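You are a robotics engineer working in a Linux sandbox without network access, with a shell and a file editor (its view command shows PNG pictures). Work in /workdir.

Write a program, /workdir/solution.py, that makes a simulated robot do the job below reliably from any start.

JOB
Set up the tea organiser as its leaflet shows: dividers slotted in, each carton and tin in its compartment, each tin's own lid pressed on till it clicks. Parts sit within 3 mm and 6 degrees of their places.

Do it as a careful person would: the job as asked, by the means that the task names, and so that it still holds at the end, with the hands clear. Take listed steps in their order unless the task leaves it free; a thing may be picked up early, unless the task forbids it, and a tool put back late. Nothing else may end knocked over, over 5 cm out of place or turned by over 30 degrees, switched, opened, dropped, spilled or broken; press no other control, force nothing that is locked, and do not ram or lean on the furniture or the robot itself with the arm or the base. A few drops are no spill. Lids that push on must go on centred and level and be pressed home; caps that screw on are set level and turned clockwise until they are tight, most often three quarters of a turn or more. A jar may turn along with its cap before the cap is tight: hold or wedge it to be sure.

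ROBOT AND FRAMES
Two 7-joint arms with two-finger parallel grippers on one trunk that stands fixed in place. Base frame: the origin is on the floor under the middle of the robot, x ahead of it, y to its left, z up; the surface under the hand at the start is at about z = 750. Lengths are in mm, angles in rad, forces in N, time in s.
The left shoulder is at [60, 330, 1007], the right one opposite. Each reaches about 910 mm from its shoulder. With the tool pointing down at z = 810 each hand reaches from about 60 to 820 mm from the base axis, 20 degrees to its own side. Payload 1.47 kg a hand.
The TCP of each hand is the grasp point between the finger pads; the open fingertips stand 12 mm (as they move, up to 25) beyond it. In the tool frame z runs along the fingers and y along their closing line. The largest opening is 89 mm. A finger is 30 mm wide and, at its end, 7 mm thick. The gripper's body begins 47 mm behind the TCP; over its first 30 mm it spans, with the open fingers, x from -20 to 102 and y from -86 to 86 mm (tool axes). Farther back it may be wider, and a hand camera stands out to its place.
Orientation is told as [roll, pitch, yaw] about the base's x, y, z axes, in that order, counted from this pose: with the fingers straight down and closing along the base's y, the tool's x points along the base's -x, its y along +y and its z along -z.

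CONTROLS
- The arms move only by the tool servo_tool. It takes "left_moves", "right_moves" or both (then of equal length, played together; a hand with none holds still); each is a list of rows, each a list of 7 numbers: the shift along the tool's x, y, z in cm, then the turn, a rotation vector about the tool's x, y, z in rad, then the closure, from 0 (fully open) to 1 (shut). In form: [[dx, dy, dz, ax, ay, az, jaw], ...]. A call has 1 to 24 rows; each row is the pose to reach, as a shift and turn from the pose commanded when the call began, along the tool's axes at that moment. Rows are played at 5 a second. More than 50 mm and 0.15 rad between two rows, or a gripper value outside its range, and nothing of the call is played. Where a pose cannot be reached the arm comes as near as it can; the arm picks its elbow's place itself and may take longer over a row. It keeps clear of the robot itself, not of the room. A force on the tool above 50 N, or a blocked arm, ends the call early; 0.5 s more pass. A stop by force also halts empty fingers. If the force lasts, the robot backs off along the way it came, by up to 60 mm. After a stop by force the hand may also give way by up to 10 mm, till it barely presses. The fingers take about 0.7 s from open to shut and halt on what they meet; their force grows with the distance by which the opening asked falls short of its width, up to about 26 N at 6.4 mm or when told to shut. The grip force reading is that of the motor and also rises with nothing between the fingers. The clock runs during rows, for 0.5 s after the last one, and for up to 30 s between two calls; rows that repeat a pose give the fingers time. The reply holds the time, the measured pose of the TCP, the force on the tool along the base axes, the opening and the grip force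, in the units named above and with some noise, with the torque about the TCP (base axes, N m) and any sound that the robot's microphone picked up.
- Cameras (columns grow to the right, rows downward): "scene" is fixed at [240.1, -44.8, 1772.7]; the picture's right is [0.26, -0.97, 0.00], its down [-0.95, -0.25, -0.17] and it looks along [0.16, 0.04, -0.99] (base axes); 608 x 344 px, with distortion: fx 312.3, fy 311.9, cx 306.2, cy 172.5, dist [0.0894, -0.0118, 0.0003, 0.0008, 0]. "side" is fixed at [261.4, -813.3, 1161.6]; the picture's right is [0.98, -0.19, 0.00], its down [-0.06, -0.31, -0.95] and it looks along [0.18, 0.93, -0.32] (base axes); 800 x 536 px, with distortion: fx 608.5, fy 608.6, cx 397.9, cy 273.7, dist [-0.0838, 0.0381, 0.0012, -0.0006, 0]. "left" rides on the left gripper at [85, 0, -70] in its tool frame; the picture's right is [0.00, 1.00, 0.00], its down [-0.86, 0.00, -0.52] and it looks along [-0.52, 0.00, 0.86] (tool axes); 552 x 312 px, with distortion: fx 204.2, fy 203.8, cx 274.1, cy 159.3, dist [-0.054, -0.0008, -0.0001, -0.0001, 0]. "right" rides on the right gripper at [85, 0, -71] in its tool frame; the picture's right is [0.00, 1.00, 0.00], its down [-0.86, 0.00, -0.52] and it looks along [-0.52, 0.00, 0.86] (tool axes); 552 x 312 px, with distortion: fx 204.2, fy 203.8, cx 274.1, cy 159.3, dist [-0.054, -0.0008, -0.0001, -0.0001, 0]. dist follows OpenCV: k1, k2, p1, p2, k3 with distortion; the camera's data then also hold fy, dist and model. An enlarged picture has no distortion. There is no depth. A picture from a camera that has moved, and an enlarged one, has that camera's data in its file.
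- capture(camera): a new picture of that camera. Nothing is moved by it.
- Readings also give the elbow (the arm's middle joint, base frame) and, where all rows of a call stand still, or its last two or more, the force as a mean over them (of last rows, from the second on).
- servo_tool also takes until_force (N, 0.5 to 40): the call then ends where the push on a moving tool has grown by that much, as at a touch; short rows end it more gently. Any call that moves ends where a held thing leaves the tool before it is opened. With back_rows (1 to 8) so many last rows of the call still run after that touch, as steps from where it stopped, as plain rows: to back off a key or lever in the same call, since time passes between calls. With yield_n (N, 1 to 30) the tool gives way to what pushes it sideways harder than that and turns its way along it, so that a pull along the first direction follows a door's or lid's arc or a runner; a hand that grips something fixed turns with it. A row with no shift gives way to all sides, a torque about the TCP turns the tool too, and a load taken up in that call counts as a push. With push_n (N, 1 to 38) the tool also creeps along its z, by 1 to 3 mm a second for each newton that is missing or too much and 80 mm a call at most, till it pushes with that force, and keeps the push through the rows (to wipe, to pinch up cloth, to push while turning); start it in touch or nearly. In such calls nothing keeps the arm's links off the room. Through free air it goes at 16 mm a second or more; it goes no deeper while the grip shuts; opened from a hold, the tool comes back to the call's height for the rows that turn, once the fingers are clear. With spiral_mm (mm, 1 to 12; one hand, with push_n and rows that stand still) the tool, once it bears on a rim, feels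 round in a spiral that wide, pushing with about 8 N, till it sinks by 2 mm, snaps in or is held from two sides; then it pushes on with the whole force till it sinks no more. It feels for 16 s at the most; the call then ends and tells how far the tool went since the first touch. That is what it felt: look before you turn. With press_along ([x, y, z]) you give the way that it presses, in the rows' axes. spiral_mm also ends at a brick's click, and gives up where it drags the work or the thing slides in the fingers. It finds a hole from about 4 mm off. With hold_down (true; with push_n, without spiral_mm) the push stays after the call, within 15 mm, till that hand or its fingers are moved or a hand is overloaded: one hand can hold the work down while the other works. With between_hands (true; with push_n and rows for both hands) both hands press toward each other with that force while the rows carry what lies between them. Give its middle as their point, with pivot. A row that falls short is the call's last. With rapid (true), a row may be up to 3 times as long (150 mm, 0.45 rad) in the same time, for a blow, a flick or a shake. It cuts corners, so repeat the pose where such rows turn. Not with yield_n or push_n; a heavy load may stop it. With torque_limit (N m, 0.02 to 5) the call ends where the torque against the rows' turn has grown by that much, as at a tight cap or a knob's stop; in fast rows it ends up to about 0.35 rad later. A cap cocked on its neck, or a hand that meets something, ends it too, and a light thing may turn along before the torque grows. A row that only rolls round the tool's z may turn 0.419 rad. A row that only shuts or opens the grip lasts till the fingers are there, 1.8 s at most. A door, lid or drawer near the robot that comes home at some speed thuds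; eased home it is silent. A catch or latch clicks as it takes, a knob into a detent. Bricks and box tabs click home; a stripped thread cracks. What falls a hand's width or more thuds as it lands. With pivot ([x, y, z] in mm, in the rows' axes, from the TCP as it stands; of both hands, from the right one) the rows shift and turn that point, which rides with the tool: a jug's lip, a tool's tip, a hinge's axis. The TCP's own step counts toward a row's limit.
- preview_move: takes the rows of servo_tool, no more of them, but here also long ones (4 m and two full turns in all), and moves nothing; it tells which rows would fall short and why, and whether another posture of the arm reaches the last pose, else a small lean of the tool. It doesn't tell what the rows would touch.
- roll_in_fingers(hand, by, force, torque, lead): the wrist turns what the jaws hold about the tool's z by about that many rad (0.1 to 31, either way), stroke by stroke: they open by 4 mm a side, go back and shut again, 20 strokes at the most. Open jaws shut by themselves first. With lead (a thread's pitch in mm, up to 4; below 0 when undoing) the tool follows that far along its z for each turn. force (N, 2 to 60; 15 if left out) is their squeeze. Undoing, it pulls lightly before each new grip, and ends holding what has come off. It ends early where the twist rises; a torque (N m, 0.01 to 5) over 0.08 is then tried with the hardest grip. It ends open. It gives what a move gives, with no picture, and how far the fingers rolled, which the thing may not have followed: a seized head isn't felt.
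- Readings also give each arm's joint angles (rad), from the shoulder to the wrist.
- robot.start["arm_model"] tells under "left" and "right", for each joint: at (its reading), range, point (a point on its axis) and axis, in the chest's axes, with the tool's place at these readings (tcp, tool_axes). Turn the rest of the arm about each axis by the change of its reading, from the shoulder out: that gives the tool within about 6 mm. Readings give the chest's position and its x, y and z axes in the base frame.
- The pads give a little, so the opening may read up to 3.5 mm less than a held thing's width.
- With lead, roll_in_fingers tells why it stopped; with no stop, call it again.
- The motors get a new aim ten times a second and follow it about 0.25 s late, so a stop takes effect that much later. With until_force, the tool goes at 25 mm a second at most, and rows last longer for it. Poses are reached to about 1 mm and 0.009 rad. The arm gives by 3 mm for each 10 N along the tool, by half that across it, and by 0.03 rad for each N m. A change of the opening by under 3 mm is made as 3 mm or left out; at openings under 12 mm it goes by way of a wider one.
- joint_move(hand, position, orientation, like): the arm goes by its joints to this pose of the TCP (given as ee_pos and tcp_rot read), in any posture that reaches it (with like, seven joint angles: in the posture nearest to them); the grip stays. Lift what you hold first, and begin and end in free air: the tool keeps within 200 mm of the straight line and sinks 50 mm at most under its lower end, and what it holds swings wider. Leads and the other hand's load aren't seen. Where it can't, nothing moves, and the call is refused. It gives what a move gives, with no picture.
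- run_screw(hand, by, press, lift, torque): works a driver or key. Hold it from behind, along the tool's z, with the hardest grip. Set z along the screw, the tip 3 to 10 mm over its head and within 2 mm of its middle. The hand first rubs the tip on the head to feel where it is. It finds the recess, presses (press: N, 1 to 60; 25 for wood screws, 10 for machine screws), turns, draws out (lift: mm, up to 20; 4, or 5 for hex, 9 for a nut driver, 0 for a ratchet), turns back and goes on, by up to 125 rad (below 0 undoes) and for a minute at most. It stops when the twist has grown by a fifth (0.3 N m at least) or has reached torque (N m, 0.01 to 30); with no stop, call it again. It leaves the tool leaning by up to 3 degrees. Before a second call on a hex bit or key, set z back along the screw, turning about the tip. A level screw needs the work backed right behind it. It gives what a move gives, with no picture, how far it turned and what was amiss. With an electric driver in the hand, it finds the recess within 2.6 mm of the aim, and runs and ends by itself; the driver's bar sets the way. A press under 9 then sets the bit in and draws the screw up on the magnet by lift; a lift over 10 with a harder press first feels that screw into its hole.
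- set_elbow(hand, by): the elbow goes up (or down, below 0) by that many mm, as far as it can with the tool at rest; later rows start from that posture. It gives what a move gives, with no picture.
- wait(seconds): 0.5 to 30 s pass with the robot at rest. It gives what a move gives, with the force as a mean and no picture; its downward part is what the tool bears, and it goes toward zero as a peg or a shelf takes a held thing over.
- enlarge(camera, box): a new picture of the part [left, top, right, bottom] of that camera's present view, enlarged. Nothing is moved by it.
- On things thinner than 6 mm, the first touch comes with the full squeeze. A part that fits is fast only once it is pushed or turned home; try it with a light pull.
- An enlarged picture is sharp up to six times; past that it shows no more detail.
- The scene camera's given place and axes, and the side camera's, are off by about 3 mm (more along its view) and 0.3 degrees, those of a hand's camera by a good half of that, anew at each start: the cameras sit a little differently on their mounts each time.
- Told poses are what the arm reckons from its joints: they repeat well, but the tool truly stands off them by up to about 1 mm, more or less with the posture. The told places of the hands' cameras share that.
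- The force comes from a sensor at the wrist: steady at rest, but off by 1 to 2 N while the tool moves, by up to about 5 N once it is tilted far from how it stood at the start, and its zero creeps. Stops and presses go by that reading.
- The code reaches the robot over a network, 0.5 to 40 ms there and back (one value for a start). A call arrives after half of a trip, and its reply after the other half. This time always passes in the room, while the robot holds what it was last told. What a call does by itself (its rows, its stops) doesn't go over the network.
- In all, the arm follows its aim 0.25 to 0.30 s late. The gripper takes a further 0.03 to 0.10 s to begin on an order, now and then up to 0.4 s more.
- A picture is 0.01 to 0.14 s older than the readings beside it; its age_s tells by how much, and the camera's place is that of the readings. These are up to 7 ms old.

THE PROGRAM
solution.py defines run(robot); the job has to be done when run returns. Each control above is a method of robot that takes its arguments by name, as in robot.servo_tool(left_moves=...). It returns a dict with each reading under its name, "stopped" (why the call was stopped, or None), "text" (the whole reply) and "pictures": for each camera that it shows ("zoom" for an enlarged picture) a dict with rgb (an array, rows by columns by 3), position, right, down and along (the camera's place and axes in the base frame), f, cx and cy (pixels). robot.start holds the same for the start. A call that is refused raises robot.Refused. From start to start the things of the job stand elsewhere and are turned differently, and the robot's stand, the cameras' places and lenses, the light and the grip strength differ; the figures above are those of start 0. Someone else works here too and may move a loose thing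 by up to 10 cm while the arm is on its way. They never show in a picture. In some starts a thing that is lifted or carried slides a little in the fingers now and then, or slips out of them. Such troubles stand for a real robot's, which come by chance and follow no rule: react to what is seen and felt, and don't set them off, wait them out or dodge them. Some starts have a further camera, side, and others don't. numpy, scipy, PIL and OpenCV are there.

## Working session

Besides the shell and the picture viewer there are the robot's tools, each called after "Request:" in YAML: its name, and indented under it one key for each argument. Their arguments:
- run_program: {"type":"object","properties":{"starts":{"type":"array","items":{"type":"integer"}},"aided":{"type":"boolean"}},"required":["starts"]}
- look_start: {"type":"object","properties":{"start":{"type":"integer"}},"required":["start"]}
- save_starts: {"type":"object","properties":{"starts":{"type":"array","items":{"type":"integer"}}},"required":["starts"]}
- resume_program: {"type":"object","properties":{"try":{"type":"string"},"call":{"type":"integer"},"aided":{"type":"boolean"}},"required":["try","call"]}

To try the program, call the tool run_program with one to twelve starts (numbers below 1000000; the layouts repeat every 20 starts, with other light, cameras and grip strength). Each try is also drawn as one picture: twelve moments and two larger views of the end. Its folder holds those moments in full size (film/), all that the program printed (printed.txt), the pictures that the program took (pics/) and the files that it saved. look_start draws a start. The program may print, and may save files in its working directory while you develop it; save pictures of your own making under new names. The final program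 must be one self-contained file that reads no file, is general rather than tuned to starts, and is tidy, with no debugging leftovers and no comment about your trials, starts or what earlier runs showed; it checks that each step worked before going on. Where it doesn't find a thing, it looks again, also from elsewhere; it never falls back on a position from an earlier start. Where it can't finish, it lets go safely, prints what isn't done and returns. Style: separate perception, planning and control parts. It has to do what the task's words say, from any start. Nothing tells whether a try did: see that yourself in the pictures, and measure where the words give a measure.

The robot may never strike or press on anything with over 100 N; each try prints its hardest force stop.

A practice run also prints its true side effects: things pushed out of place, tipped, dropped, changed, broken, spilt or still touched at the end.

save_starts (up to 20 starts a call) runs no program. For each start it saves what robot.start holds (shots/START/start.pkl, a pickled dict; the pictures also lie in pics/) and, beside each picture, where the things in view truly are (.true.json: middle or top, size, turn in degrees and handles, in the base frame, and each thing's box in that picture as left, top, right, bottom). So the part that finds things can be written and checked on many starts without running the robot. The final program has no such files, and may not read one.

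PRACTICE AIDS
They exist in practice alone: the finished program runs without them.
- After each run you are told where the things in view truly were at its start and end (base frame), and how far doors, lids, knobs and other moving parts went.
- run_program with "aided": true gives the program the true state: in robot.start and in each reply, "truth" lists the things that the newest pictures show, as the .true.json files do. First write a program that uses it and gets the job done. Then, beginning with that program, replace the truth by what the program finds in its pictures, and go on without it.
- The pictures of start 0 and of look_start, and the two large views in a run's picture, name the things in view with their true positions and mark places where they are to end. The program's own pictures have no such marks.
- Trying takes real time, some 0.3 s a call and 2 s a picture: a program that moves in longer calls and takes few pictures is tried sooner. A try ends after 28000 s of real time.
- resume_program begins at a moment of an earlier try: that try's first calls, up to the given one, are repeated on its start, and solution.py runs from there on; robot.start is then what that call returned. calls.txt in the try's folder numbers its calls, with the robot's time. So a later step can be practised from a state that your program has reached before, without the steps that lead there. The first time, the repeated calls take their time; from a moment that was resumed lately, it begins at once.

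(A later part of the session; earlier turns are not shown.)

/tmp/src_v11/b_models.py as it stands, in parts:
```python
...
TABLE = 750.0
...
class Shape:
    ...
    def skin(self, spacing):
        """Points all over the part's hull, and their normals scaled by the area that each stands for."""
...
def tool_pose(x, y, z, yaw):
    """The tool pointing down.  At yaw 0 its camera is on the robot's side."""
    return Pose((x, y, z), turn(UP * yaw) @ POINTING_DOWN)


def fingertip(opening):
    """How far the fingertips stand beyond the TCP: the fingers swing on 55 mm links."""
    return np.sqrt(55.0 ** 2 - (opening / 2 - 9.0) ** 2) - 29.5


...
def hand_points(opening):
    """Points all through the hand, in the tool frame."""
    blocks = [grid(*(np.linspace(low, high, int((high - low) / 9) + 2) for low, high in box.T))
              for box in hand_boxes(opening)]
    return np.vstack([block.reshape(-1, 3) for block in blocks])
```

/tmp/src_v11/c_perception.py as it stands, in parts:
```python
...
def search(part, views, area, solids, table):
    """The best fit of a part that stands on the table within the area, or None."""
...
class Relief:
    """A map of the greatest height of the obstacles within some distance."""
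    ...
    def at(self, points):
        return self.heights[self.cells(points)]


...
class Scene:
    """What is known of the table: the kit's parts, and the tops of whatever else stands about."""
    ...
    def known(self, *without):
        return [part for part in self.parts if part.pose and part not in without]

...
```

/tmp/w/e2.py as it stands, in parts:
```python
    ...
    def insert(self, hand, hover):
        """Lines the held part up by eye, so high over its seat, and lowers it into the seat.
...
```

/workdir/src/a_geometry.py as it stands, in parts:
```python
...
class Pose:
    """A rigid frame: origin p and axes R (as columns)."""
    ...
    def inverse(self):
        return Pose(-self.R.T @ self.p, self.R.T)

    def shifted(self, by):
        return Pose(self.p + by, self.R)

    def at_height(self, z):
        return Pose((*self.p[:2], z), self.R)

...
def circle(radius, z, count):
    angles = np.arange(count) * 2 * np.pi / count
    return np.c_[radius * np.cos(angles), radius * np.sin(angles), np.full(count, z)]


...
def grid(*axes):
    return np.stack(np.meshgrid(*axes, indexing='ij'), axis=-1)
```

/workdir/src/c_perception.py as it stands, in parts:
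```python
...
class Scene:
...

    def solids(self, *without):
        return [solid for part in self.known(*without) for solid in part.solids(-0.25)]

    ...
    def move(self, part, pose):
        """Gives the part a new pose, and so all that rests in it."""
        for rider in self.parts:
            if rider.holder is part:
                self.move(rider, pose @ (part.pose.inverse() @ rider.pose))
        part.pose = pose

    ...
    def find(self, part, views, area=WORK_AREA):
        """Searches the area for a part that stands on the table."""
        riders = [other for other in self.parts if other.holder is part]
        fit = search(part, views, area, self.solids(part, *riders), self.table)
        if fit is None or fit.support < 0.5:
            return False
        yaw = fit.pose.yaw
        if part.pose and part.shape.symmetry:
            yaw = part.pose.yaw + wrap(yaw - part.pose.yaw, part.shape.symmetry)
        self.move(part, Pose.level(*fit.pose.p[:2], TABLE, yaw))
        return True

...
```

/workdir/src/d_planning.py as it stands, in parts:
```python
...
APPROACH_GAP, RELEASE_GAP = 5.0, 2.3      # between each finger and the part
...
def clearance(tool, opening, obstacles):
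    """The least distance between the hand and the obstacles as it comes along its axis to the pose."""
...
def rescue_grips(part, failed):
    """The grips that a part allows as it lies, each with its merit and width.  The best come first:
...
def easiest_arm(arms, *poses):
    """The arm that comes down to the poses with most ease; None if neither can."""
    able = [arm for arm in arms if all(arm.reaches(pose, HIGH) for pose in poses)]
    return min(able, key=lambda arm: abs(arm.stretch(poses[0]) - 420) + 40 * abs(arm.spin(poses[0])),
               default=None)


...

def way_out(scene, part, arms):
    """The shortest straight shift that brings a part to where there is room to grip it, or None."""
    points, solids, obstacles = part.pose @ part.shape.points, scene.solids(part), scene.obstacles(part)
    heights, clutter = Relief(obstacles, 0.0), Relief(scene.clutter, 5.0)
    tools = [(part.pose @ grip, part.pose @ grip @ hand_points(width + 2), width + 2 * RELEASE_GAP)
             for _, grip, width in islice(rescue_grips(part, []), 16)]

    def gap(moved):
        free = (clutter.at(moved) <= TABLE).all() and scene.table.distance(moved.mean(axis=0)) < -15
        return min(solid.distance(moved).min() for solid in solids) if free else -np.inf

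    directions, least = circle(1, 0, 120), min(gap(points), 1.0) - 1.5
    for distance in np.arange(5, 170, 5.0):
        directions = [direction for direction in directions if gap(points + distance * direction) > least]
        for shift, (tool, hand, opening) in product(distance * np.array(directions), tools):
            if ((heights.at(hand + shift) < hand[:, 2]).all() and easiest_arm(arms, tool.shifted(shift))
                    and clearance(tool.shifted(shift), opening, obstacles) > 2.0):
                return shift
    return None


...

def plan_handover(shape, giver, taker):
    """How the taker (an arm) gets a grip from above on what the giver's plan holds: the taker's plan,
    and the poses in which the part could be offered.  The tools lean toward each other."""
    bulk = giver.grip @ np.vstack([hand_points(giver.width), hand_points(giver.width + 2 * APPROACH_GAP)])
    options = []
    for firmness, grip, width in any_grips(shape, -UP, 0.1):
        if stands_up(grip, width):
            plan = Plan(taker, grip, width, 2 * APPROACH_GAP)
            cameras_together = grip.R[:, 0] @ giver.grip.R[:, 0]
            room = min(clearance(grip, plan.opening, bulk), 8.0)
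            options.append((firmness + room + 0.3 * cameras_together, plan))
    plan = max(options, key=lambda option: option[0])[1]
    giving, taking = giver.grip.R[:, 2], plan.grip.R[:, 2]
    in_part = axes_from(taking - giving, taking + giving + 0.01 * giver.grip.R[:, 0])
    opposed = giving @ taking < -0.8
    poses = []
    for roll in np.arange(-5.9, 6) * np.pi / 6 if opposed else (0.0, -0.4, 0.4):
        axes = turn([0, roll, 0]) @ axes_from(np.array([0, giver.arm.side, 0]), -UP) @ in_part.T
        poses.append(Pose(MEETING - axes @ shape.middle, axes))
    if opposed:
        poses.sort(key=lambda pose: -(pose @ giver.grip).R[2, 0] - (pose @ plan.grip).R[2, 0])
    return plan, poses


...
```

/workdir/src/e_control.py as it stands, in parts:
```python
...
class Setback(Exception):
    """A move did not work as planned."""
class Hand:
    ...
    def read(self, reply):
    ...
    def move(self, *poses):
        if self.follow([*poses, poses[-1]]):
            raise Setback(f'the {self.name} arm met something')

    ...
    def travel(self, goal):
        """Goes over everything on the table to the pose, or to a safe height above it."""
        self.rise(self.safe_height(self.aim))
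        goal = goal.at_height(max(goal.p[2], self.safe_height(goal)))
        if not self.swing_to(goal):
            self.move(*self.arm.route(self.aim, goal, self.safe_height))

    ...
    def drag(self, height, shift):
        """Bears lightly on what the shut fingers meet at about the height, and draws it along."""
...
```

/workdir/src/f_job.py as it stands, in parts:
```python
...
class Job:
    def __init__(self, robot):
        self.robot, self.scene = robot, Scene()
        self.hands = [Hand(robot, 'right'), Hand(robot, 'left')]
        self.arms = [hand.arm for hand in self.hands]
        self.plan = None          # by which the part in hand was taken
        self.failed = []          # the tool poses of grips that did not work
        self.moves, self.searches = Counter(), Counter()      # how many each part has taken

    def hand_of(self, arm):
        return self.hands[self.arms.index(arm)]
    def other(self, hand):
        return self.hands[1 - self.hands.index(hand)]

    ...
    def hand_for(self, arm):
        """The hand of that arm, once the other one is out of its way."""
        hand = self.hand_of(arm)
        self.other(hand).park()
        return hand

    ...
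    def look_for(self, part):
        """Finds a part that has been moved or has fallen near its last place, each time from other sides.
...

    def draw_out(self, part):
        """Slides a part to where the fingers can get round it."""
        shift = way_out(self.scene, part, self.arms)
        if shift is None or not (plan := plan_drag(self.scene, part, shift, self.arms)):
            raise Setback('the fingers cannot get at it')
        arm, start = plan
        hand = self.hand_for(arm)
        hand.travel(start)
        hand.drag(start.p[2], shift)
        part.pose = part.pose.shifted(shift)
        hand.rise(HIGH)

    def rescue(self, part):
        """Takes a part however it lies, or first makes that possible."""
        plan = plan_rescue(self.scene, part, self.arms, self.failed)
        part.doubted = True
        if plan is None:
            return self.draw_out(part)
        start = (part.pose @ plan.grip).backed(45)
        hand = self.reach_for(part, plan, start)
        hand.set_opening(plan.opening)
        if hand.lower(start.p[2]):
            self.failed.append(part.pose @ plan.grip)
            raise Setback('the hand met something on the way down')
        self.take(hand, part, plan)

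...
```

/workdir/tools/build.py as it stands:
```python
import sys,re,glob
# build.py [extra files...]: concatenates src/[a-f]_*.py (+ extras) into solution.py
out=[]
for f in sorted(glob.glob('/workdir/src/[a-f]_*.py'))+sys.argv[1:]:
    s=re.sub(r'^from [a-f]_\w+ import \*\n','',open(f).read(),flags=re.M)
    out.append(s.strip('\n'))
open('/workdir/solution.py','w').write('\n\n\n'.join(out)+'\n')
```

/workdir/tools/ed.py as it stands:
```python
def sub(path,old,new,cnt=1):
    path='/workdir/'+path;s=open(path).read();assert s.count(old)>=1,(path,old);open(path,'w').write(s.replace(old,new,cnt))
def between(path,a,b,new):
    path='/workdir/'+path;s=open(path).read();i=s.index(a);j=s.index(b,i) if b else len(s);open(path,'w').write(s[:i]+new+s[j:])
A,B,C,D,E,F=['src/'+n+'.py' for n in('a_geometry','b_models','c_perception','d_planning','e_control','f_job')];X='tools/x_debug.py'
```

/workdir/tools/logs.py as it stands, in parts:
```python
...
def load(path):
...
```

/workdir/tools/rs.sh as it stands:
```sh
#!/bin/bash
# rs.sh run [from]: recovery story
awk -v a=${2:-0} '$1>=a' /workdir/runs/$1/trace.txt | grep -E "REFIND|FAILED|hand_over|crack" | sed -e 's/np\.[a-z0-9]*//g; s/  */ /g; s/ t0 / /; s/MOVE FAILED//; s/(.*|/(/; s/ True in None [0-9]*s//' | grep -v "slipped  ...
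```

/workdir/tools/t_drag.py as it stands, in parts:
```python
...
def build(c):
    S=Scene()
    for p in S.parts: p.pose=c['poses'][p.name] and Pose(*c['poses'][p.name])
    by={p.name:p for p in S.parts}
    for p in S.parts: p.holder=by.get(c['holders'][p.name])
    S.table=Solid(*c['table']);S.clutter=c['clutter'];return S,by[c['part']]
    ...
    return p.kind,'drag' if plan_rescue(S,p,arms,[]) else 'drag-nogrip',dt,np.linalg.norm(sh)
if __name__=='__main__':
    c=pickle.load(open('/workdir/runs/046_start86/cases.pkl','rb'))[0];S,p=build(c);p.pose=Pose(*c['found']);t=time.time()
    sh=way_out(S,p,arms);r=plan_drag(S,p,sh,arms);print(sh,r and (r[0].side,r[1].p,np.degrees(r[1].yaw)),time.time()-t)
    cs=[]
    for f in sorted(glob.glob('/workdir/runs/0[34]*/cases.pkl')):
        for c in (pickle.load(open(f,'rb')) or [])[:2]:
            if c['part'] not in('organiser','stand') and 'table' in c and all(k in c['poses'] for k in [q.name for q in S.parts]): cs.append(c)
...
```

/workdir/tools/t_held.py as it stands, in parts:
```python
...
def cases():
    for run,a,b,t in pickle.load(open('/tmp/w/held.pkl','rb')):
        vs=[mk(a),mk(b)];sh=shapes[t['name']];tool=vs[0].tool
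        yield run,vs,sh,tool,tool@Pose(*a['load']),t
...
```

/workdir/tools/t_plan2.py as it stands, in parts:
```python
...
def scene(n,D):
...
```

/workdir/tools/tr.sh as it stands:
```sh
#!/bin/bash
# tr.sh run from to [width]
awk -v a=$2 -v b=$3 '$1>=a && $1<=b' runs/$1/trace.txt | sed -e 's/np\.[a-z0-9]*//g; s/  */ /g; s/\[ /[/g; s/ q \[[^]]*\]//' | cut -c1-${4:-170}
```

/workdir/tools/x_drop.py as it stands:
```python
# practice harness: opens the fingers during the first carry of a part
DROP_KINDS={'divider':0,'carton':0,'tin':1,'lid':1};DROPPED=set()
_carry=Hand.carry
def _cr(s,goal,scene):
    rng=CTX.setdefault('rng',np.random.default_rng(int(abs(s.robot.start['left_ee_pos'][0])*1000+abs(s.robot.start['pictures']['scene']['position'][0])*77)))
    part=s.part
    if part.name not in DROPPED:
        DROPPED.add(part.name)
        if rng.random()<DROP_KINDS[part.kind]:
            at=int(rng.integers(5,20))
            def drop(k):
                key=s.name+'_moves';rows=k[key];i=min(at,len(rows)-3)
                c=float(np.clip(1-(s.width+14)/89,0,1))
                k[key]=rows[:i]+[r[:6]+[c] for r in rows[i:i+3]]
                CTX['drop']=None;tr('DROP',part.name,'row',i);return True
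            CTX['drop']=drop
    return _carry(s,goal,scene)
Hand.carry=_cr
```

Request:
resume_program:
  try: "046_start86"
  call: 168
  aided: true

```text
start 86: the program ran to its end; ended at 1150 s after 474 calls; force stops 0; side effects: none; picture: runs/051_start86/film.png
truly, at the start (base frame, mm): tea organiser middle [518.0, -39.0, 771.0], turned -90.0 degrees; long divider middle [368.0, -3.0, 772.0], turned -76.0 degrees; short divider middle [301.0, -20.0, 772.0], turned -76.0 degrees; short divider middle [335.0, -12.0, 772.0], turned -76.0 degrees; red tea tin middle [406.0, -203.0, 783.0], turned -61.0 degrees; green tea tin middle [302.0, -221.0, 783.0], turned -90.0 degrees; blue tea tin middle [524.0, -234.0, 783.0], turned -178.0 degrees; sugar carton middle [451.0, 147.0, 794.0], turned -56.0 degrees; stirrer carton middle [650.0, -81.0, 806.0], turned 123.0 degrees; sweetener carton middle [362.0, 151.0, 784.0], turned 171.0 degrees; red tin lid middle [654.0, 41.0, 755.0], turned 97.0 degrees; green tin lid middle [607.0, -230.0, 755.0], turned 83.0 degrees; blue tin lid middle [559.0, 122.0, 755.0], turned -155.0 degrees; large paper cup middle [343.0, 290.0, 796.0], turned -43.0 degrees; medium paper cup middle [503.0, 265.0, 789.0], turned -70.0 degrees; medium paper cup middle [463.0, 360.0, 789.0], turned -43.0 degrees
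truly, at the end (base frame, mm): tea organiser middle [517.0, -39.0, 771.0], turned -90.0 degrees; long divider middle [517.0, -39.0, 774.0], turned -90.0 degrees; short divider middle [517.0, -72.0, 774.0], turned -180.0 degrees; short divider middle [516.0, -7.0, 774.0], turned 0.0 degrees; red tea tin middle [484.0, 27.0, 789.0], turned -93.0 degrees; green tea tin middle [485.0, -40.0, 789.0], turned -91.0 degrees; blue tea tin middle [484.0, -104.0, 789.0], turned -89.0 degrees; sugar carton middle [548.0, 26.0, 800.0], turned -90.0 degrees; stirrer carton middle [549.0, -40.0, 812.0], turned 90.0 degrees; sweetener carton middle [550.0, -104.0, 790.0], turned -180.0 degrees; red tin lid middle [484.0, 27.0, 819.0], turned -145.0 degrees; green tin lid middle [485.0, -40.0, 819.0], turned 106.0 degrees; blue tin lid middle [484.0, -104.0, 819.0], turned 169.0 degrees; small paper cup middle [338.0, 410.0, 780.0], turned -43.0 degrees; large paper cup middle [343.0, 545.0, 783.0], turned 47.0 degrees; large paper cup middle [343.0, 290.0, 796.0], turned -43.0 degrees
GRADE n 12 worst 1.5 mm 3 deg
366 t952 red lid it slipped out of the fingers
calls 466 setbacks 1 real 535
```

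```bash
cd /workdir && tools/rs.sh 051_start86 0 140 | head; n=$(grep -m1 draw_out runs/051_start86/trace.txt | cut -d' ' -f1); tools/tr.sh 051_start86 $((n-6)) $n 170; grep -E "hand_over|plan_rescue|set_down" runs/051_start86/trace.txt | cut -c1-140
```

```text
60 REFIND right short divider(173.8 t90.0) err [-0.9 0.4 0.5] true [423.0, -30.0, 752.0] -90.0 90
73 REFIND right short divider(168.2 t90.0) err [ 0.2 -0.5 0.5] true [415.0, 20.0, 752.0] -90.0 90
87 REFIND right short divider(-173.1 t90.0) err [0.2 0.6 0.5] true [408.0, 31.0, 752.0] -90.0 90
110 t527 hand_over right left -> None
127 REFIND right short divider(-89.9 t0.0) err [0.1 0.6 0. ] true [410.0, 28.0, 768.0] -90.0 0
375 REFIND red lid(133.7 t180.0) err [-0.1 -0.1 0.7] true [622.0, 0.0, 755.0] -141.0 180
390 t1009 hand_over left right -> None
404 REFIND red lid(120.2 t0.0) err [0. 0.5 0.5] true [410.0, 111.0, 755.0] -145.0 0
60 t0 look_around left -> 
60 t0 sight organiser(517.9 -39.0 750.0|-90.2 t0.0) -> True
60 t0 REFIND right short divider(404.1 -29.4 752.5|173.8 t90.0) True in None 10s err [-0.9 0.4 0.5] true [423.0, -30.0, 752.0] -90.0 90
60 t0 sight stand(333.8 -11.4 750.0|104.4 t0.0) -> True
60 t0 look_for right short divider(404.1 -29.4 752.5|173.8 t90.0) -> None
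60 t0 plan_rescue right short divider(404.1 -29.4 752.5|173.8 t90.0) -> None
61 t403 j l 0 [422.4, -29.5, 949.5] [0.0, 0.003, 0.003] w 88.9 F [0.3, -1.1, 0.0] [0.16, 0.05, 0.0] 
62 t404 s l 2 [422.3, -29.4, 949.4] [0.0, 0.002, 0.003] w 0.0 F [0.4, -1.0, 0.1] [0.15, 0.06, 0.0] 
63 t411 s l 4 {'until_force': 4.0} [422.1, -30.0, 787.6] [0.0, 0.002, 0.003] w 0.0 F [0.2, -0.7, 0.4] [0.1, 0.03, -0.01] 
64 t413 s l 9 {'until_force': 3.0} [422.4, -30.3, 779.2] [0.002, 0.002, 0.003] w 0.0 F [0.3, -1.0, 0.5] [0.12, 0.03, -0.01] stopped in row 8 (left hand): the force on the
65 t417 s l 14 [409.0, 36.6, 779.0] [-0.005, -0.002, 0.001] w 0.0 F [0.5, -3.4, 8.2] [0.12, 0.08, 0.0] 
66 t419 s l 6 [407.3, 39.9, 948.6] [0.0, 0.002, 0.003] w 0.0 F [0.4, -1.1, -0.3] [0.16, 0.06, 0.0] 
66 t419 draw_out right short divider(389.5 39.1 752.5|173.8 t90.0) -> None
66 t419 rescue right short divider(389.5 39.1 752.5|173.8 t90.0) -> None
60 t0 plan_rescue right short divider(404.1 -29.4 752.5|173.8 t90.0) -> None
73 t0 plan_rescue right short divider(397.2 19.6 752.5|168.2 t90.0) -> None
87 t0 plan_rescue right short divider(390.2 31.7 752.5|-173.1 t90.0) -> plan R w36 gap 2.3 grip(-20.0 -23.3 18.0|-0.0 t90.0) dir[0. 1. 0.]
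110 t527 hand_over right left -> None
112 t533 plan_set_down right short dividerNone -> (410.0 8.0 788.1|-90.0 t180.0)
120 t559 set_down left -> None
375 t0 plan_rescue red lid(621.9 -0.1 761.2|133.7 t180.0) -> plan L w55 gap 2.3 grip(0.0 -5.7 -15.7|-90.0 t15.0) dir[0.   0.26 0.97]
390 t1009 hand_over left right -> None
392 t1014 plan_set_down red lidNone -> (410.0 112.0 773.9|-90.0 t180.0)
397 t1027 set_down right -> None
```

```bash
cd /workdir && rm -rf /tmp/src_v12 && cp -r src /tmp/src_v12 && sed -i "s/^DROP_KINDS=.*;/DROP_KINDS={'divider':0.8,'carton':0,'tin':0,'lid':0};/" tools/x_drop.py && head -2 tools/x_drop.py && cat > tools/x_short.py <<'EOF'
# practice harness: only the first two steps of the leaflet
_si=Scene.__init__
def _si2(s): _si(s);s.steps=s.steps[:2]
Scene.__init__=_si2
_grade=grade
def grade(T): _grade([t for t in T if 'divider' in t['name'] or t['name']=='tea organiser'])
EOF
python3 tools/build.py tools/x_debug.py tools/x_drop.py tools/x_short.py
```

```text
# practice harness: opens the fingers during the first carry of a part
DROP_KINDS={'divider':0.8,'carton':0,'tin':0,'lid':0};DROPPED=set()
```

Request:
run_program:
  starts: [87,88,89,90,91,92]
  aided: true

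```text
start 87: the program ran to its end; ended at 691 s after 394 calls; force stops 0; side effects: none; picture: runs/052_start87/film.png
truly, at the start (base frame, mm): tea organiser middle [536.0, -36.0, 771.0], turned -98.0 degrees; long divider middle [414.0, 21.0, 772.0], turned -93.0 degrees; short divider middle [344.0, 25.0, 772.0], turned -93.0 degrees; short divider middle [379.0, 23.0, 772.0], turned -93.0 degrees; red tea tin middle [459.0, -199.0, 783.0], turned -9.0 degrees; green tea tin middle [373.0, -177.0, 783.0], turned -72.0 degrees; blue tea tin middle [697.0, -250.0, 783.0], turned 23.0 degrees; sugar carton middle [695.0, 130.0, 794.0], turned 142.0 degrees; stirrer carton middle [613.0, 123.0, 806.0], turned -92.0 degrees; sweetener carton middle [377.0, 231.0, 784.0], turned 61.0 degrees; red tin lid middle [511.0, 139.0, 755.0], turned -141.0 degrees; green tin lid middle [706.0, -83.0, 755.0], turned -82.0 degrees; blue tin lid middle [679.0, -5.0, 755.0], turned -89.0 degrees; large paper cup middle [393.0, 340.0, 796.0], turned -43.0 degrees; divider stand middle [379.0, 23.0, 757.0], turned -93.0 degrees; medium paper cup middle [553.0, 315.0, 789.0], turned -70.0 degrees
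truly, at the end (base frame, mm): tea organiser middle [536.0, -37.0, 771.0], turned -98.0 degrees; long divider middle [536.0, -37.0, 774.0], turned 82.0 degrees; short divider middle [531.0, -69.0, 774.0], turned -8.0 degrees; short divider middle [541.0, -5.0, 774.0], turned -8.0 degrees; red tea tin middle [459.0, -199.0, 783.0], turned -9.0 degrees; green tea tin middle [373.0, -177.0, 783.0], turned -72.0 degrees; blue tea tin middle [697.0, -250.0, 783.0], turned 23.0 degrees; sugar carton middle [695.0, 130.0, 794.0], turned 142.0 degrees; stirrer carton middle [613.0, 123.0, 806.0], turned -92.0 degrees; sweetener carton middle [377.0, 231.0, 784.0], turned 61.0 degrees; red tin lid middle [511.0, 139.0, 755.0], turned -141.0 degrees; green tin lid middle [706.0, -83.0, 755.0], turned -82.0 degrees; blue tin lid middle [679.0, -5.0, 755.0], turned -89.0 degrees; small paper cup middle [388.0, 460.0, 780.0], turned -43.0 degrees; large paper cup middle [393.0, 340.0, 796.0], turned -43.0 degrees; large paper cup middle [393.0, 595.0, 783.0], turned 47.0 degrees
GRADE n 3 worst 0.5 mm 0 deg
69 t128 long divider it slipped out of the fingers
89 t0 long divider it was not found
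232 t420 left short divider it slipped out of the fingers
338 t606 right short divider it slipped out of the fingers
calls 393 setbacks 4 real 479

start 88: the program ran to its end; ended at 364 s after 156 calls; force stops 0; side effects: none; picture: runs/052_start88/film.png
truly, at the start (base frame, mm): tea organiser middle [448.0, 51.0, 771.0], turned -89.0 degrees; long divider middle [329.0, 63.0, 772.0], turned -87.0 degrees; short divider middle [259.0, 60.0, 772.0], turned -87.0 degrees; short divider middle [294.0, 61.0, 772.0], turned -87.0 degrees; red tea tin middle [666.0, -169.0, 783.0], turned -76.0 degrees; green tea tin middle [325.0, -89.0, 783.0], turned -174.0 degrees; blue tea tin middle [455.0, -115.0, 783.0], turned -17.0 degrees; sugar carton middle [439.0, 215.0, 794.0], turned -91.0 degrees; stirrer carton middle [330.0, 232.0, 806.0], turned -144.0 degrees; sweetener carton middle [241.0, 268.0, 784.0], turned -3.0 degrees; red tin lid middle [576.0, 215.0, 755.0], turned -13.0 degrees; green tin lid middle [573.0, -122.0, 755.0], turned 61.0 degrees; blue tin lid middle [594.0, 10.0, 755.0], turned 171.0 degrees; medium paper cup middle [453.0, 365.0, 789.0], turned -70.0 degrees; large paper cup middle [293.0, 390.0, 796.0], turned -43.0 degrees; pizza square middle [545.0, -306.0, 769.0], turned -86.0 degrees
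truly, at the end (base frame, mm): tea organiser middle [448.0, 51.0, 771.0], turned -89.0 degrees; long divider middle [356.0, 67.0, 760.0], turned -87.0 degrees; short divider middle [259.0, 60.0, 772.0], turned -87.0 degrees; short divider middle [294.0, 61.0, 772.0], turned -87.0 degrees; red tea tin middle [666.0, -169.0, 783.0], turned -76.0 degrees; green tea tin middle [325.0, -89.0, 783.0], turned -174.0 degrees; blue tea tin middle [455.0, -115.0, 783.0], turned -17.0 degrees; sugar carton middle [439.0, 215.0, 794.0], turned -91.0 degrees; stirrer carton middle [330.0, 232.0, 806.0], turned -144.0 degrees; sweetener carton middle [241.0, 268.0, 784.0], turned -3.0 degrees; red tin lid middle [576.0, 215.0, 755.0], turned -13.0 degrees; green tin lid middle [573.0, -122.0, 755.0], turned 61.0 degrees; blue tin lid middle [594.0, 10.0, 755.0], turned 171.0 degrees; large paper cup middle [293.0, 390.0, 796.0], turned -43.0 degrees; medium paper cup middle [413.0, 460.0, 789.0], turned -43.0 degrees; small paper cup middle [288.0, 510.0, 780.0], turned -43.0 degrees
truly, parts that move: pizza box right front ear turns from 90 (shut) to 0 (open) degrees: -0 at the start, -0 to -0 on the way, -0 at the end
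Stopped (long divider: the fingers cannot get at it). Not done: long divider, left short divider, right short divider.
OFF long divider [-17.6 -91.7 -14. ] 62
OFF short divider [ -20.2 -188.8   -2. ] 88.0
OFF short divider [ -19.8 -153.8   -2. ] 88.0
GRADE n 3 worst 189.9 mm 88 deg
68 t134 long divider it slipped out of the fingers
91 t0 long divider the fingers cannot get at it
98 t0 long divider the fingers cannot get at it
105 t0 long divider the fingers cannot get at it
112 t0 long divider the fingers cannot get at it
calls 155 setbacks 11 real 362

start 89: the program ran to its end; ended at 609 s after 293 calls; force stops 0; side effects: none; picture: runs/052_start89/film.png
truly, at the start (base frame, mm): tea organiser middle [453.0, -50.0, 771.0], turned -90.0 degrees; long divider middle [326.0, -33.0, 772.0], turned -81.0 degrees; short divider middle [257.0, -44.0, 772.0], turned -81.0 degrees; short divider middle [292.0, -39.0, 772.0], turned -81.0 degrees; red tea tin middle [374.0, -227.0, 783.0], turned -176.0 degrees; green tea tin middle [283.0, -243.0, 783.0], turned 164.0 degrees; blue tea tin middle [466.0, -216.0, 783.0], turned -145.0 degrees; sugar carton middle [464.0, 158.0, 794.0], turned 28.0 degrees; stirrer carton middle [305.0, 120.0, 806.0], turned -156.0 degrees; sweetener carton middle [613.0, 136.0, 784.0], turned 135.0 degrees; red tin lid middle [580.0, -86.0, 755.0], turned -60.0 degrees; green tin lid middle [573.0, -302.0, 755.0], turned -84.0 degrees; blue tin lid middle [599.0, -186.0, 755.0], turned 16.0 degrees; large paper cup middle [293.0, 290.0, 796.0], turned -43.0 degrees; divider stand middle [292.0, -39.0, 757.0], turned -81.0 degrees; medium paper cup middle [453.0, 265.0, 789.0], turned -70.0 degrees
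truly, at the end (base frame, mm): tea organiser middle [454.0, -50.0, 771.0], turned -90.0 degrees; long divider middle [453.0, -49.0, 774.0], turned 90.0 degrees; short divider middle [257.0, -44.0, 772.0], turned -81.0 degrees; short divider middle [356.0, -16.0, 756.0], turned -82.0 degrees; red tea tin middle [374.0, -227.0, 783.0], turned -176.0 degrees; green tea tin middle [283.0, -243.0, 783.0], turned 164.0 degrees; blue tea tin middle [466.0, -216.0, 783.0], turned -145.0 degrees; sugar carton middle [464.0, 158.0, 794.0], turned 28.0 degrees; stirrer carton middle [305.0, 120.0, 806.0], turned -156.0 degrees; sweetener carton middle [613.0, 136.0, 784.0], turned 135.0 degrees; red tin lid middle [580.0, -86.0, 755.0], turned -60.0 degrees; green tin lid middle [573.0, -302.0, 755.0], turned -84.0 degrees; blue tin lid middle [599.0, -186.0, 755.0], turned 16.0 degrees; small paper cup middle [288.0, 410.0, 780.0], turned -43.0 degrees; medium paper cup middle [413.0, 360.0, 789.0], turned -43.0 degrees; large paper cup middle [293.0, 545.0, 783.0], turned 47.0 degrees
Stopped (left short divider: the fingers cannot get at it). Not done: left short divider, right short divider.
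OFF short divider [ -26.5 -197.    -2. ] 81.0
OFF short divider [  1.5 -98.  -18. ] 82.0
GRADE n 3 worst 198.8 mm 82 deg
70 t138 long divider it slipped out of the fingers
90 t0 long divider it was not found
212 t399 left short divider it slipped out of the fingers
221 t0 left short divider the fingers cannot get at it
228 t0 left short divider the fingers cannot get at it
calls 292 setbacks 14 real 498

start 90: the program ran to its end; ended at 439 s after 250 calls; force stops 0; side effects: none; picture: runs/052_start90/film.png
truly, at the start (base frame, mm): tea organiser middle [503.0, 50.0, 771.0], turned -90.0 degrees; long divider middle [381.0, 78.0, 772.0], turned -99.0 degrees; short divider middle [312.0, 89.0, 772.0], turned -99.0 degrees; short divider middle [347.0, 84.0, 772.0], turned -99.0 degrees; red tea tin middle [406.0, -118.0, 783.0], turned 38.0 degrees; green tea tin middle [541.0, -114.0, 783.0], turned -104.0 degrees; blue tea tin middle [531.0, -202.0, 783.0], turned 140.0 degrees; sugar carton middle [645.0, 257.0, 794.0], turned 103.0 degrees; stirrer carton middle [545.0, 235.0, 806.0], turned -66.0 degrees; sweetener carton middle [329.0, 227.0, 784.0], turned -179.0 degrees; red tin lid middle [637.0, 140.0, 755.0], turned -92.0 degrees; green tin lid middle [668.0, -169.0, 755.0], turned -110.0 degrees; blue tin lid middle [630.0, 58.0, 755.0], turned 71.0 degrees; large paper cup middle [343.0, 390.0, 796.0], turned -43.0 degrees; divider stand middle [347.0, 84.0, 757.0], turned -99.0 degrees; medium paper cup middle [503.0, 365.0, 789.0], turned -70.0 degrees
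truly, at the end (base frame, mm): tea organiser middle [503.0, 50.0, 771.0], turned -90.0 degrees; long divider middle [503.0, 50.0, 774.0], turned -90.0 degrees; short divider middle [504.0, 17.0, 774.0], turned 180.0 degrees; short divider middle [504.0, 83.0, 774.0], turned 0.0 degrees; red tea tin middle [406.0, -118.0, 783.0], turned 38.0 degrees; green tea tin middle [541.0, -114.0, 783.0], turned -104.0 degrees; blue tea tin middle [531.0, -202.0, 783.0], turned 140.0 degrees; sugar carton middle [645.0, 257.0, 794.0], turned 103.0 degrees; stirrer carton middle [545.0, 235.0, 806.0], turned -66.0 degrees; sweetener carton middle [329.0, 227.0, 784.0], turned -179.0 degrees; red tin lid middle [637.0, 140.0, 755.0], turned -92.0 degrees; green tin lid middle [668.0, -169.0, 755.0], turned -110.0 degrees; blue tin lid middle [630.0, 58.0, 755.0], turned 71.0 degrees; large paper cup middle [343.0, 390.0, 796.0], turned -43.0 degrees; small paper cup middle [338.0, 510.0, 780.0], turned -43.0 degrees; medium paper cup middle [463.0, 460.0, 789.0], turned -43.0 degrees
truly, parts that move: pizza box right front ear turns from 90 (shut) to 0 (open) degrees: -0 at the start, -0 to -0 on the way, -0 at the end
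GRADE n 3 worst 1.1 mm 0 deg
70 t128 long divider it slipped out of the fingers
90 t0 long divider it was not found
calls 249 setbacks 2 real 342

start 91: the program ran to its end; ended at 631 s after 350 calls; force stops 0; side effects: none; picture: runs/052_start91/film.png
truly, at the start (base frame, mm): tea organiser middle [565.0, 51.0, 771.0], turned -89.0 degrees; long divider middle [438.0, 60.0, 772.0], turned -93.0 degrees; short divider middle [368.0, 63.0, 772.0], turned -93.0 degrees; short divider middle [403.0, 61.0, 772.0], turned -93.0 degrees; red tea tin middle [461.0, -110.0, 783.0], turned -94.0 degrees; green tea tin middle [371.0, -134.0, 783.0], turned -111.0 degrees; blue tea tin middle [558.0, -128.0, 783.0], turned -139.0 degrees; sugar carton middle [472.0, 213.0, 794.0], turned -31.0 degrees; stirrer carton middle [579.0, 224.0, 806.0], turned -144.0 degrees; sweetener carton middle [374.0, 254.0, 784.0], turned 9.0 degrees; red tin lid middle [718.0, -2.0, 755.0], turned -59.0 degrees; green tin lid middle [682.0, -128.0, 755.0], turned -74.0 degrees; blue tin lid middle [709.0, 242.0, 755.0], turned 28.0 degrees; large paper cup middle [393.0, 390.0, 796.0], turned -43.0 degrees; divider stand middle [403.0, 61.0, 757.0], turned -93.0 degrees; medium paper cup middle [553.0, 365.0, 789.0], turned -70.0 degrees
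truly, at the end (base frame, mm): tea organiser middle [565.0, 50.0, 771.0], turned -89.0 degrees; long divider middle [565.0, 50.0, 774.0], turned -89.0 degrees; short divider middle [565.0, 17.0, 774.0], turned 1.0 degrees; short divider middle [565.0, 82.0, 774.0], turned 1.0 degrees; red tea tin middle [462.0, -110.0, 783.0], turned -93.0 degrees; green tea tin middle [368.0, -135.0, 783.0], turned -113.0 degrees; blue tea tin middle [558.0, -128.0, 783.0], turned -139.0 degrees; sugar carton middle [472.0, 213.0, 794.0], turned -31.0 degrees; stirrer carton middle [579.0, 224.0, 806.0], turned -144.0 degrees; sweetener carton middle [374.0, 254.0, 784.0], turned 9.0 degrees; red tin lid middle [718.0, -2.0, 755.0], turned -59.0 degrees; green tin lid middle [682.0, -128.0, 755.0], turned -74.0 degrees; blue tin lid middle [709.0, 242.0, 755.0], turned 28.0 degrees; large paper cup middle [393.0, 390.0, 796.0], turned -43.0 degrees; small paper cup middle [388.0, 510.0, 780.0], turned -43.0 degrees; medium paper cup middle [513.0, 460.0, 789.0], turned -43.0 degrees
truly, parts that move: pizza box right front ear turns from 90 (shut) to 0 (open) degrees: -0 at the start, -0 to -0 on the way, -0 at the end
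GRADE n 3 worst 0.8 mm 0 deg
69 t136 long divider it slipped out of the fingers
172 t303 left short divider it slipped out of the fingers
199 t360 left short divider it slipped out of the fingers
calls 349 setbacks 3 real 414

start 92: the program ran to its end; ended at 688 s after 412 calls; force stops 0; side effects: none; picture: runs/052_start92/film.png
truly, at the start (base frame, mm): tea organiser middle [439.0, -66.0, 771.0], turned 91.0 degrees; long divider middle [317.0, -30.0, 772.0], turned -97.0 degrees; short divider middle [247.0, -22.0, 772.0], turned -97.0 degrees; short divider middle [282.0, -26.0, 772.0], turned -97.0 degrees; red tea tin middle [317.0, -297.0, 783.0], turned 66.0 degrees; green tea tin middle [314.0, -187.0, 783.0], turned -52.0 degrees; blue tea tin middle [430.0, -251.0, 783.0], turned -102.0 degrees; sugar carton middle [584.0, 101.0, 794.0], turned -119.0 degrees; stirrer carton middle [497.0, 141.0, 806.0], turned -74.0 degrees; sweetener carton middle [373.0, 151.0, 784.0], turned -135.0 degrees; red tin lid middle [585.0, -131.0, 755.0], turned -95.0 degrees; green tin lid middle [558.0, -223.0, 755.0], turned 63.0 degrees; blue tin lid middle [600.0, 15.0, 755.0], turned -11.0 degrees; medium paper cup middle [453.0, 265.0, 789.0], turned -70.0 degrees; large paper cup middle [293.0, 290.0, 796.0], turned -43.0 degrees; small paper cup middle [560.0, 240.0, 780.0], turned 98.0 degrees
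truly, at the end (base frame, mm): tea organiser middle [440.0, -66.0, 771.0], turned 91.0 degrees; long divider middle [440.0, -66.0, 774.0], turned 91.0 degrees; short divider middle [439.0, -33.0, 774.0], turned -179.0 degrees; short divider middle [441.0, -99.0, 774.0], turned -179.0 degrees; red tea tin middle [317.0, -297.0, 783.0], turned 66.0 degrees; green tea tin middle [314.0, -187.0, 783.0], turned -52.0 degrees; blue tea tin middle [430.0, -251.0, 783.0], turned -102.0 degrees; sugar carton middle [584.0, 101.0, 794.0], turned -119.0 degrees; stirrer carton middle [497.0, 141.0, 806.0], turned -74.0 degrees; sweetener carton middle [373.0, 151.0, 784.0], turned -135.0 degrees; red tin lid middle [585.0, -131.0, 755.0], turned -95.0 degrees; green tin lid middle [558.0, -223.0, 755.0], turned 63.0 degrees; blue tin lid middle [600.0, 15.0, 755.0], turned -11.0 degrees; small paper cup middle [288.0, 410.0, 780.0], turned -43.0 degrees; medium paper cup middle [413.0, 360.0, 789.0], turned -43.0 degrees; large paper cup middle [293.0, 545.0, 783.0], turned 47.0 degrees
GRADE n 3 worst 0.7 mm 0 deg
68 t132 long divider it slipped out of the fingers
90 t174 long divider it slipped out of the fingers
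112 t218 long divider it slipped out of the fingers
250 t423 left short divider it slipped out of the fingers
347 t597 right short divider it slipped out of the fingers
calls 411 setbacks 5 real 465
```

```bash
cd /workdir && python3 - <<'EOF'
import sys; sys.path.insert(0,'tools')
from ed import *
between(D,"def way_out(","def plan_handover(",'''def free_shifts(scene, part, directions, limit):
    """Shifts in the directions, the shortest first, by which a part can slide without meeting anything."""
    points, clutter = part.pose @ part.shape.points, Relief(scene.clutter, 5.0)
    solids = scene.solids(part, *scene.riders(part))
    least_gap = min(1.0, *(solid.distance(points).min() for solid in solids)) - 1.5

    def free(moved):
        return (scene.table.distance(moved.mean(axis=0)) < -15 and (clutter.at(moved) <= TABLE).all()
                and all(solid.distance(moved).min() > least_gap for solid in solids))

    for distance in np.arange(5, limit, 5.0):
        directions = [direction for direction in directions if free(points + distance * direction)]
        yield from (distance * direction for direction in directions)


def way_out(scene, part, arms):
    """The shortest shift that brings a part to where there is room to grip it, or None."""
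    obstacles = scene.obstacles(part)
    heights = Relief(obstacles, 0.0)
    tools = [(part.pose @ grip, part.pose @ grip @ hand_points(width + 2), width + 2 * RELEASE_GAP)
             for _, grip, width in islice(rescue_grips(part, []), 16)]
    for shift in free_shifts(scene, part, circle(1, 0, 120), 170):
        for tool, hand, opening in tools:
            if ((heights.at(hand + shift) < hand[:, 2]).all() and easiest_arm(arms, tool.shifted(shift))
                    and clearance(tool.shifted(shift), opening, obstacles) > 2.0):
                return shift
    return None


def way_aside(scene, part, limit):
    """The longest shift of the stand away from a part that lies next to it, or None."""
    points = part.pose @ part.shape.points
    if part.holder or min(solid.distance(points).min() for solid in scene.stand.solids()) > 20:
        return None
    across = scene.stand.pose.R[:, 1]
    away = across * np.sign(across @ (scene.stand.pose.p - points.mean(axis=0)))
    return max(free_shifts(scene, scene.stand, [away], limit), key=np.linalg.norm, default=None)


def plan_drag(scene, part, shift, arms):
    """The arm and the pose in which its shut fingers can bear on a part and shift it so, or None."""
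    pile = [part, *scene.riders(part)]
    points = np.vstack([each.pose @ each.shape.skin(2.0)[0] for each in pile])
    middle, obstacles = part.pose @ part.shape.middle, scene.obstacles(*pile)
    for offset in sorted(grid(*[np.arange(-14, 15, 7.0)] * 2).reshape(-1, 2), key=np.linalg.norm):
        options = []
        for yaw in np.arange(24) * np.pi / 12:
            tips = tool_pose(*(middle[:2] + offset), TABLE, yaw)
            under = points[(abs(tips.inverse() @ points)[:, :2] < (16, 7)).all(axis=1)]
            start = tips.at_height(under[:, 2].max(initial=TABLE) + fingertip(0))
            path = [start.shifted(share * shift) for share in (0, 0.5, 1)]
            if len(under) and (arm := easiest_arm(arms, *path)) and clearance(start, 0, points) > -0.5:
                options.append((min(clearance(pose, 0, obstacles) for pose in path), arm, start))
        room, *plan = max(options, key=lambda option: option[0], default=[0.0])
        if room > 1.0:
            return plan
    return None


''')
sub(C,"""    def solids(self, *without):
        return [solid for part in self.known(*without)""","""    def riders(self, part):
        return [other for other in self.parts if other.holder is part]

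    def solids(self, *without):
        return [solid for part in self.known(*without)""")
sub(C,"""        for rider in self.parts:
            if rider.holder is part:
                self.move(rider, pose @ (part.pose.inverse() @ rider.pose))
""","""        for rider in self.riders(part):
            self.move(rider, pose @ (part.pose.inverse() @ rider.pose))
""")
sub(C,"""        riders = [other for other in self.parts if other.holder is part]
        fit = search(part, views, area, self.solids(part, *riders), self.table)
""","""        fit = search(part, views, area, self.solids(part, *self.riders(part)), self.table)
""")
between(F,"    def draw_out(","    def rescue(",'''    def slide(self, part, shift):
        """Draws a part along by the shift, and sees how far it came.  Returns whether there was a way."""
        if shift is None or not (plan := plan_drag(self.scene, part, shift, self.arms)):
            return False
        arm, start = plan
        hand = self.hand_for(arm)
        hand.travel(start)
        hand.drag(start.p[2], shift)
        self.scene.move(part, part.pose.shifted(shift))
        self.look_for(part)
        return True

    def open_up(self, part):
        """Makes room for the fingers round a part: slides it out, or else the stand a little way off."""
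        stand, before = self.scene.stand, self.scene.stand.pose.p
        if self.slide(part, way_out(self.scene, part, self.arms)):
            return
        try:
            if not self.slide(stand, way_aside(self.scene, part, self.stand_leeway)):
                raise Setback('the fingers cannot get at it')
        finally:
            self.stand_leeway -= np.linalg.norm(stand.pose.p - before)

''')
sub(F,"return self.draw_out(part)","return self.open_up(part)")
sub(F,"""        self.moves, self.searches = Counter(), Counter()      # how many each part has taken
""","""        self.moves, self.searches = Counter(), Counter()      # how many each part has taken
        self.stand_leeway = 42.0  # how much farther the stand may be moved
""")
s=open('tools/t_drag.py').read()
i=s.index("if __name__")
s=s[:i]+'''if __name__=='__main__':
    for r,k in(('046_start86',0),('052_start88',-1),('052_start89',-1)):
        c=pickle.load(open(f'/workdir/runs/{r}/cases.pkl','rb'))[k];S,p=build(c);p.pose=Pose(*c['found']);p.holder=None;t=time.time()
        for q,sh in((p,way_out(S,p,arms)),(S.stand,way_aside(S,p,42))):
            r=sh is not None and plan_drag(S,q,sh,arms);print(q.name,q.pose.p,sh,r and (r[0].side,r[1].p,round(np.degrees(r[1].yaw))),round(time.time()-t,1))
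'''
open('tools/t_drag2.py','w').write(s)
EOF
OMP_NUM_THREADS=1 python3 tools/t_drag2.py; tools/rs.sh 052_start88 0 130 | head -5;  tools/rs.sh 052_start89 0 130 | head -12; python3 - <<'EOF'
import pickle
for r in('052_start88','052_start89'):
    print([(i,max(c['calls']),c['part'][:5]) for i,c in enumerate(pickle.load(open(f'/workdir/runs/{r}/cases.pkl','rb')))][:9])
EOF
```

```text
right short divider [404.6 -30.4 752.5] [-14.6  68.5   0. ] (1, array([422.6, -30.4, 779.8]), 0) 2.8
stand [334.5 -12.4 750. ] [-38.7 -10.1   0. ] (1, array([334.5, -12.4, 789.8]), 0) 3.6
long divider [372.8  67.8 752.4] None False 0.6
stand [293.7  61.4 750. ] [-40.   -1.7   0. ] (-1, array([293.7,  61.4, 814.8]), 0) 1.0
left short divider [371.8 -13.4 755.7] None False 0.9
stand [290.1 -39.  750. ] [-39.5  -6.4   0. ] (1, array([290.1, -39. , 789.8]), 0) 1.9
77 REFIND long divider(92.6 t0.0) err [ 0.2 -0.2 0. ] true [368.0, 59.0, 768.0] -87.0 0
91 REFIND long divider(92.0 t65.8) err [0.7 0.4 0.1] true [356.0, 67.0, 760.0] -87.0 62
91  long divider the fingers cannot get at it
98 REFIND long divider(91.9 t65.1) err [ 0.9 -0.3 0.3] true [356.0, 67.0, 760.0] -87.0 62
98  long divider the fingers cannot get at it
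79 REFIND long divider(90.0 t0.3) False in None 10s err [23.4 -9. 36.8] true [429.0, -41.0, 793.0] -88.0 11
90 REFIND long divider(90.0 t0.3) False in None 21s err [23.4 -9. 36.8] true [429.0, -41.0, 793.0] -88.0 11
90  long divider it was not found
97 REFIND long divider(-90.3 t10.2) err [ 1.2 -0.8 4.4] true [429.0, -41.0, 793.0] -88.0 11
123 REFIND long divider(-179.9 t1.7) err [-1.4 -0. 0.1] true [327.0, -175.0, 768.0] -180.0 0
221 REFIND left short divider(-82.2 t77.1) err [-0.7 -0.6 0.6] true [356.0, -16.0, 756.0] -82.0 78
221  left short divider the fingers cannot get at it
228 REFIND left short divider(-80.8 t76.9) err [-1. -0.3 0.7] true [356.0, -16.0, 756.0] -82.0 78
228  left short divider the fingers cannot get at it
235 REFIND left short divider(-35.0 t90.0) err [-1.3 -0.3 -0.7] true [356.0, -16.0, 756.0] -82.0 78
235  left short divider the fingers cannot get at it
242 REFIND left short divider(-82.6 t77.6) err [-1.1 -0.4 0.6] true [356.0, -16.0, 756.0] -82.0 78
[(0, 77, 'long '), (1, 91, 'long '), (2, 98, 'long '), (3, 105, 'long '), (4, 112, 'long '), (5, 119, 'long '), (6, 126, 'long '), (7, 133, 'long '), (8, 140, 'long ')]
[(0, 79, 'long '), (1, 90, 'long '), (2, 97, 'long '), (3, 123, 'long '), (4, 221, 'left '), (5, 228, 'left '), (6, 235, 'left '), (7, 242, 'left '), (8, 249, 'left ')]
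```

```bash
cd /workdir; ls; ls tools src; cat tools/x_restore.py; cat tools/build.py
```

```text
pics
runs
shots
solution.py
src
start0
tools
src:
a_geometry.py
b_models.py
c_perception.py
d_planning.py
e_control.py
f_job.py

tools:
build.py
data.py
divs.py
ed.py
explib.py
joints.py
logs.py
mont.py
probe_truth.py
rs.sh
t_any.py
t_cases.py
t_drag.py
t_drag2.py
t_dragview.py
t_find.py
t_find2.py
t_find3.py
t_held.py
t_held_collect.py
t_plan.py
t_plan2.py
t_plan3.py
t_search.py
t_survey.py
t_survey2.py
t_tones.py
tr.sh
x_adjust.py
x_adjust2.py
x_collect.py
x_debug.py
x_drop.py
x_hem.py
x_liddrop.py
x_motion.py
x_press.py
x_press2.py
x_probe.py
x_restore.py
x_short.py
# practice harness for resume_program: surveys anew, then takes the scene from a saved case
CASE=('/workdir/runs/046_start86/cases.pkl',0)
_survey=Job.survey
def _sv(s):
    _survey(s);c=pickle.load(open(CASE[0],'rb'))[CASE[1]];by={p.name:p for p in s.scene.parts}
    for p in s.scene.of_kind('divider'):
        p.pose=Pose(*c['poses'][p.name]);p.holder=by.get(c['holders'][p.name])
        if p.holder is s.scene.organiser: p.pose=p.holder.pose@p.place
    by[c['part']].doubted=True;s.scene.clutter=c['clutter']
Job.survey=_sv
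_run2=run
def run(robot):
    pics={n:robot.capture(camera=n)['pictures'][n] for n in('left','right','scene')}
    r=robot.wait(seconds=0.5);r['pictures']=pics;r['truth']=robot.capture(camera='scene').get('truth');robot.start=r
    _run2(robot)
import sys,re,glob
# build.py [extra files...]: concatenates src/[a-f]_*.py (+ extras) into solution.py
out=[]
for f in sorted(glob.glob('/workdir/src/[a-f]_*.py'))+sys.argv[1:]:
    s=re.sub(r'^from [a-f]_\w+ import \*\n','',open(f).read(),flags=re.M)
    out.append(s.strip('\n'))
open('/workdir/solution.py','w').write('\n\n\n'.join(out)+'\n')
```

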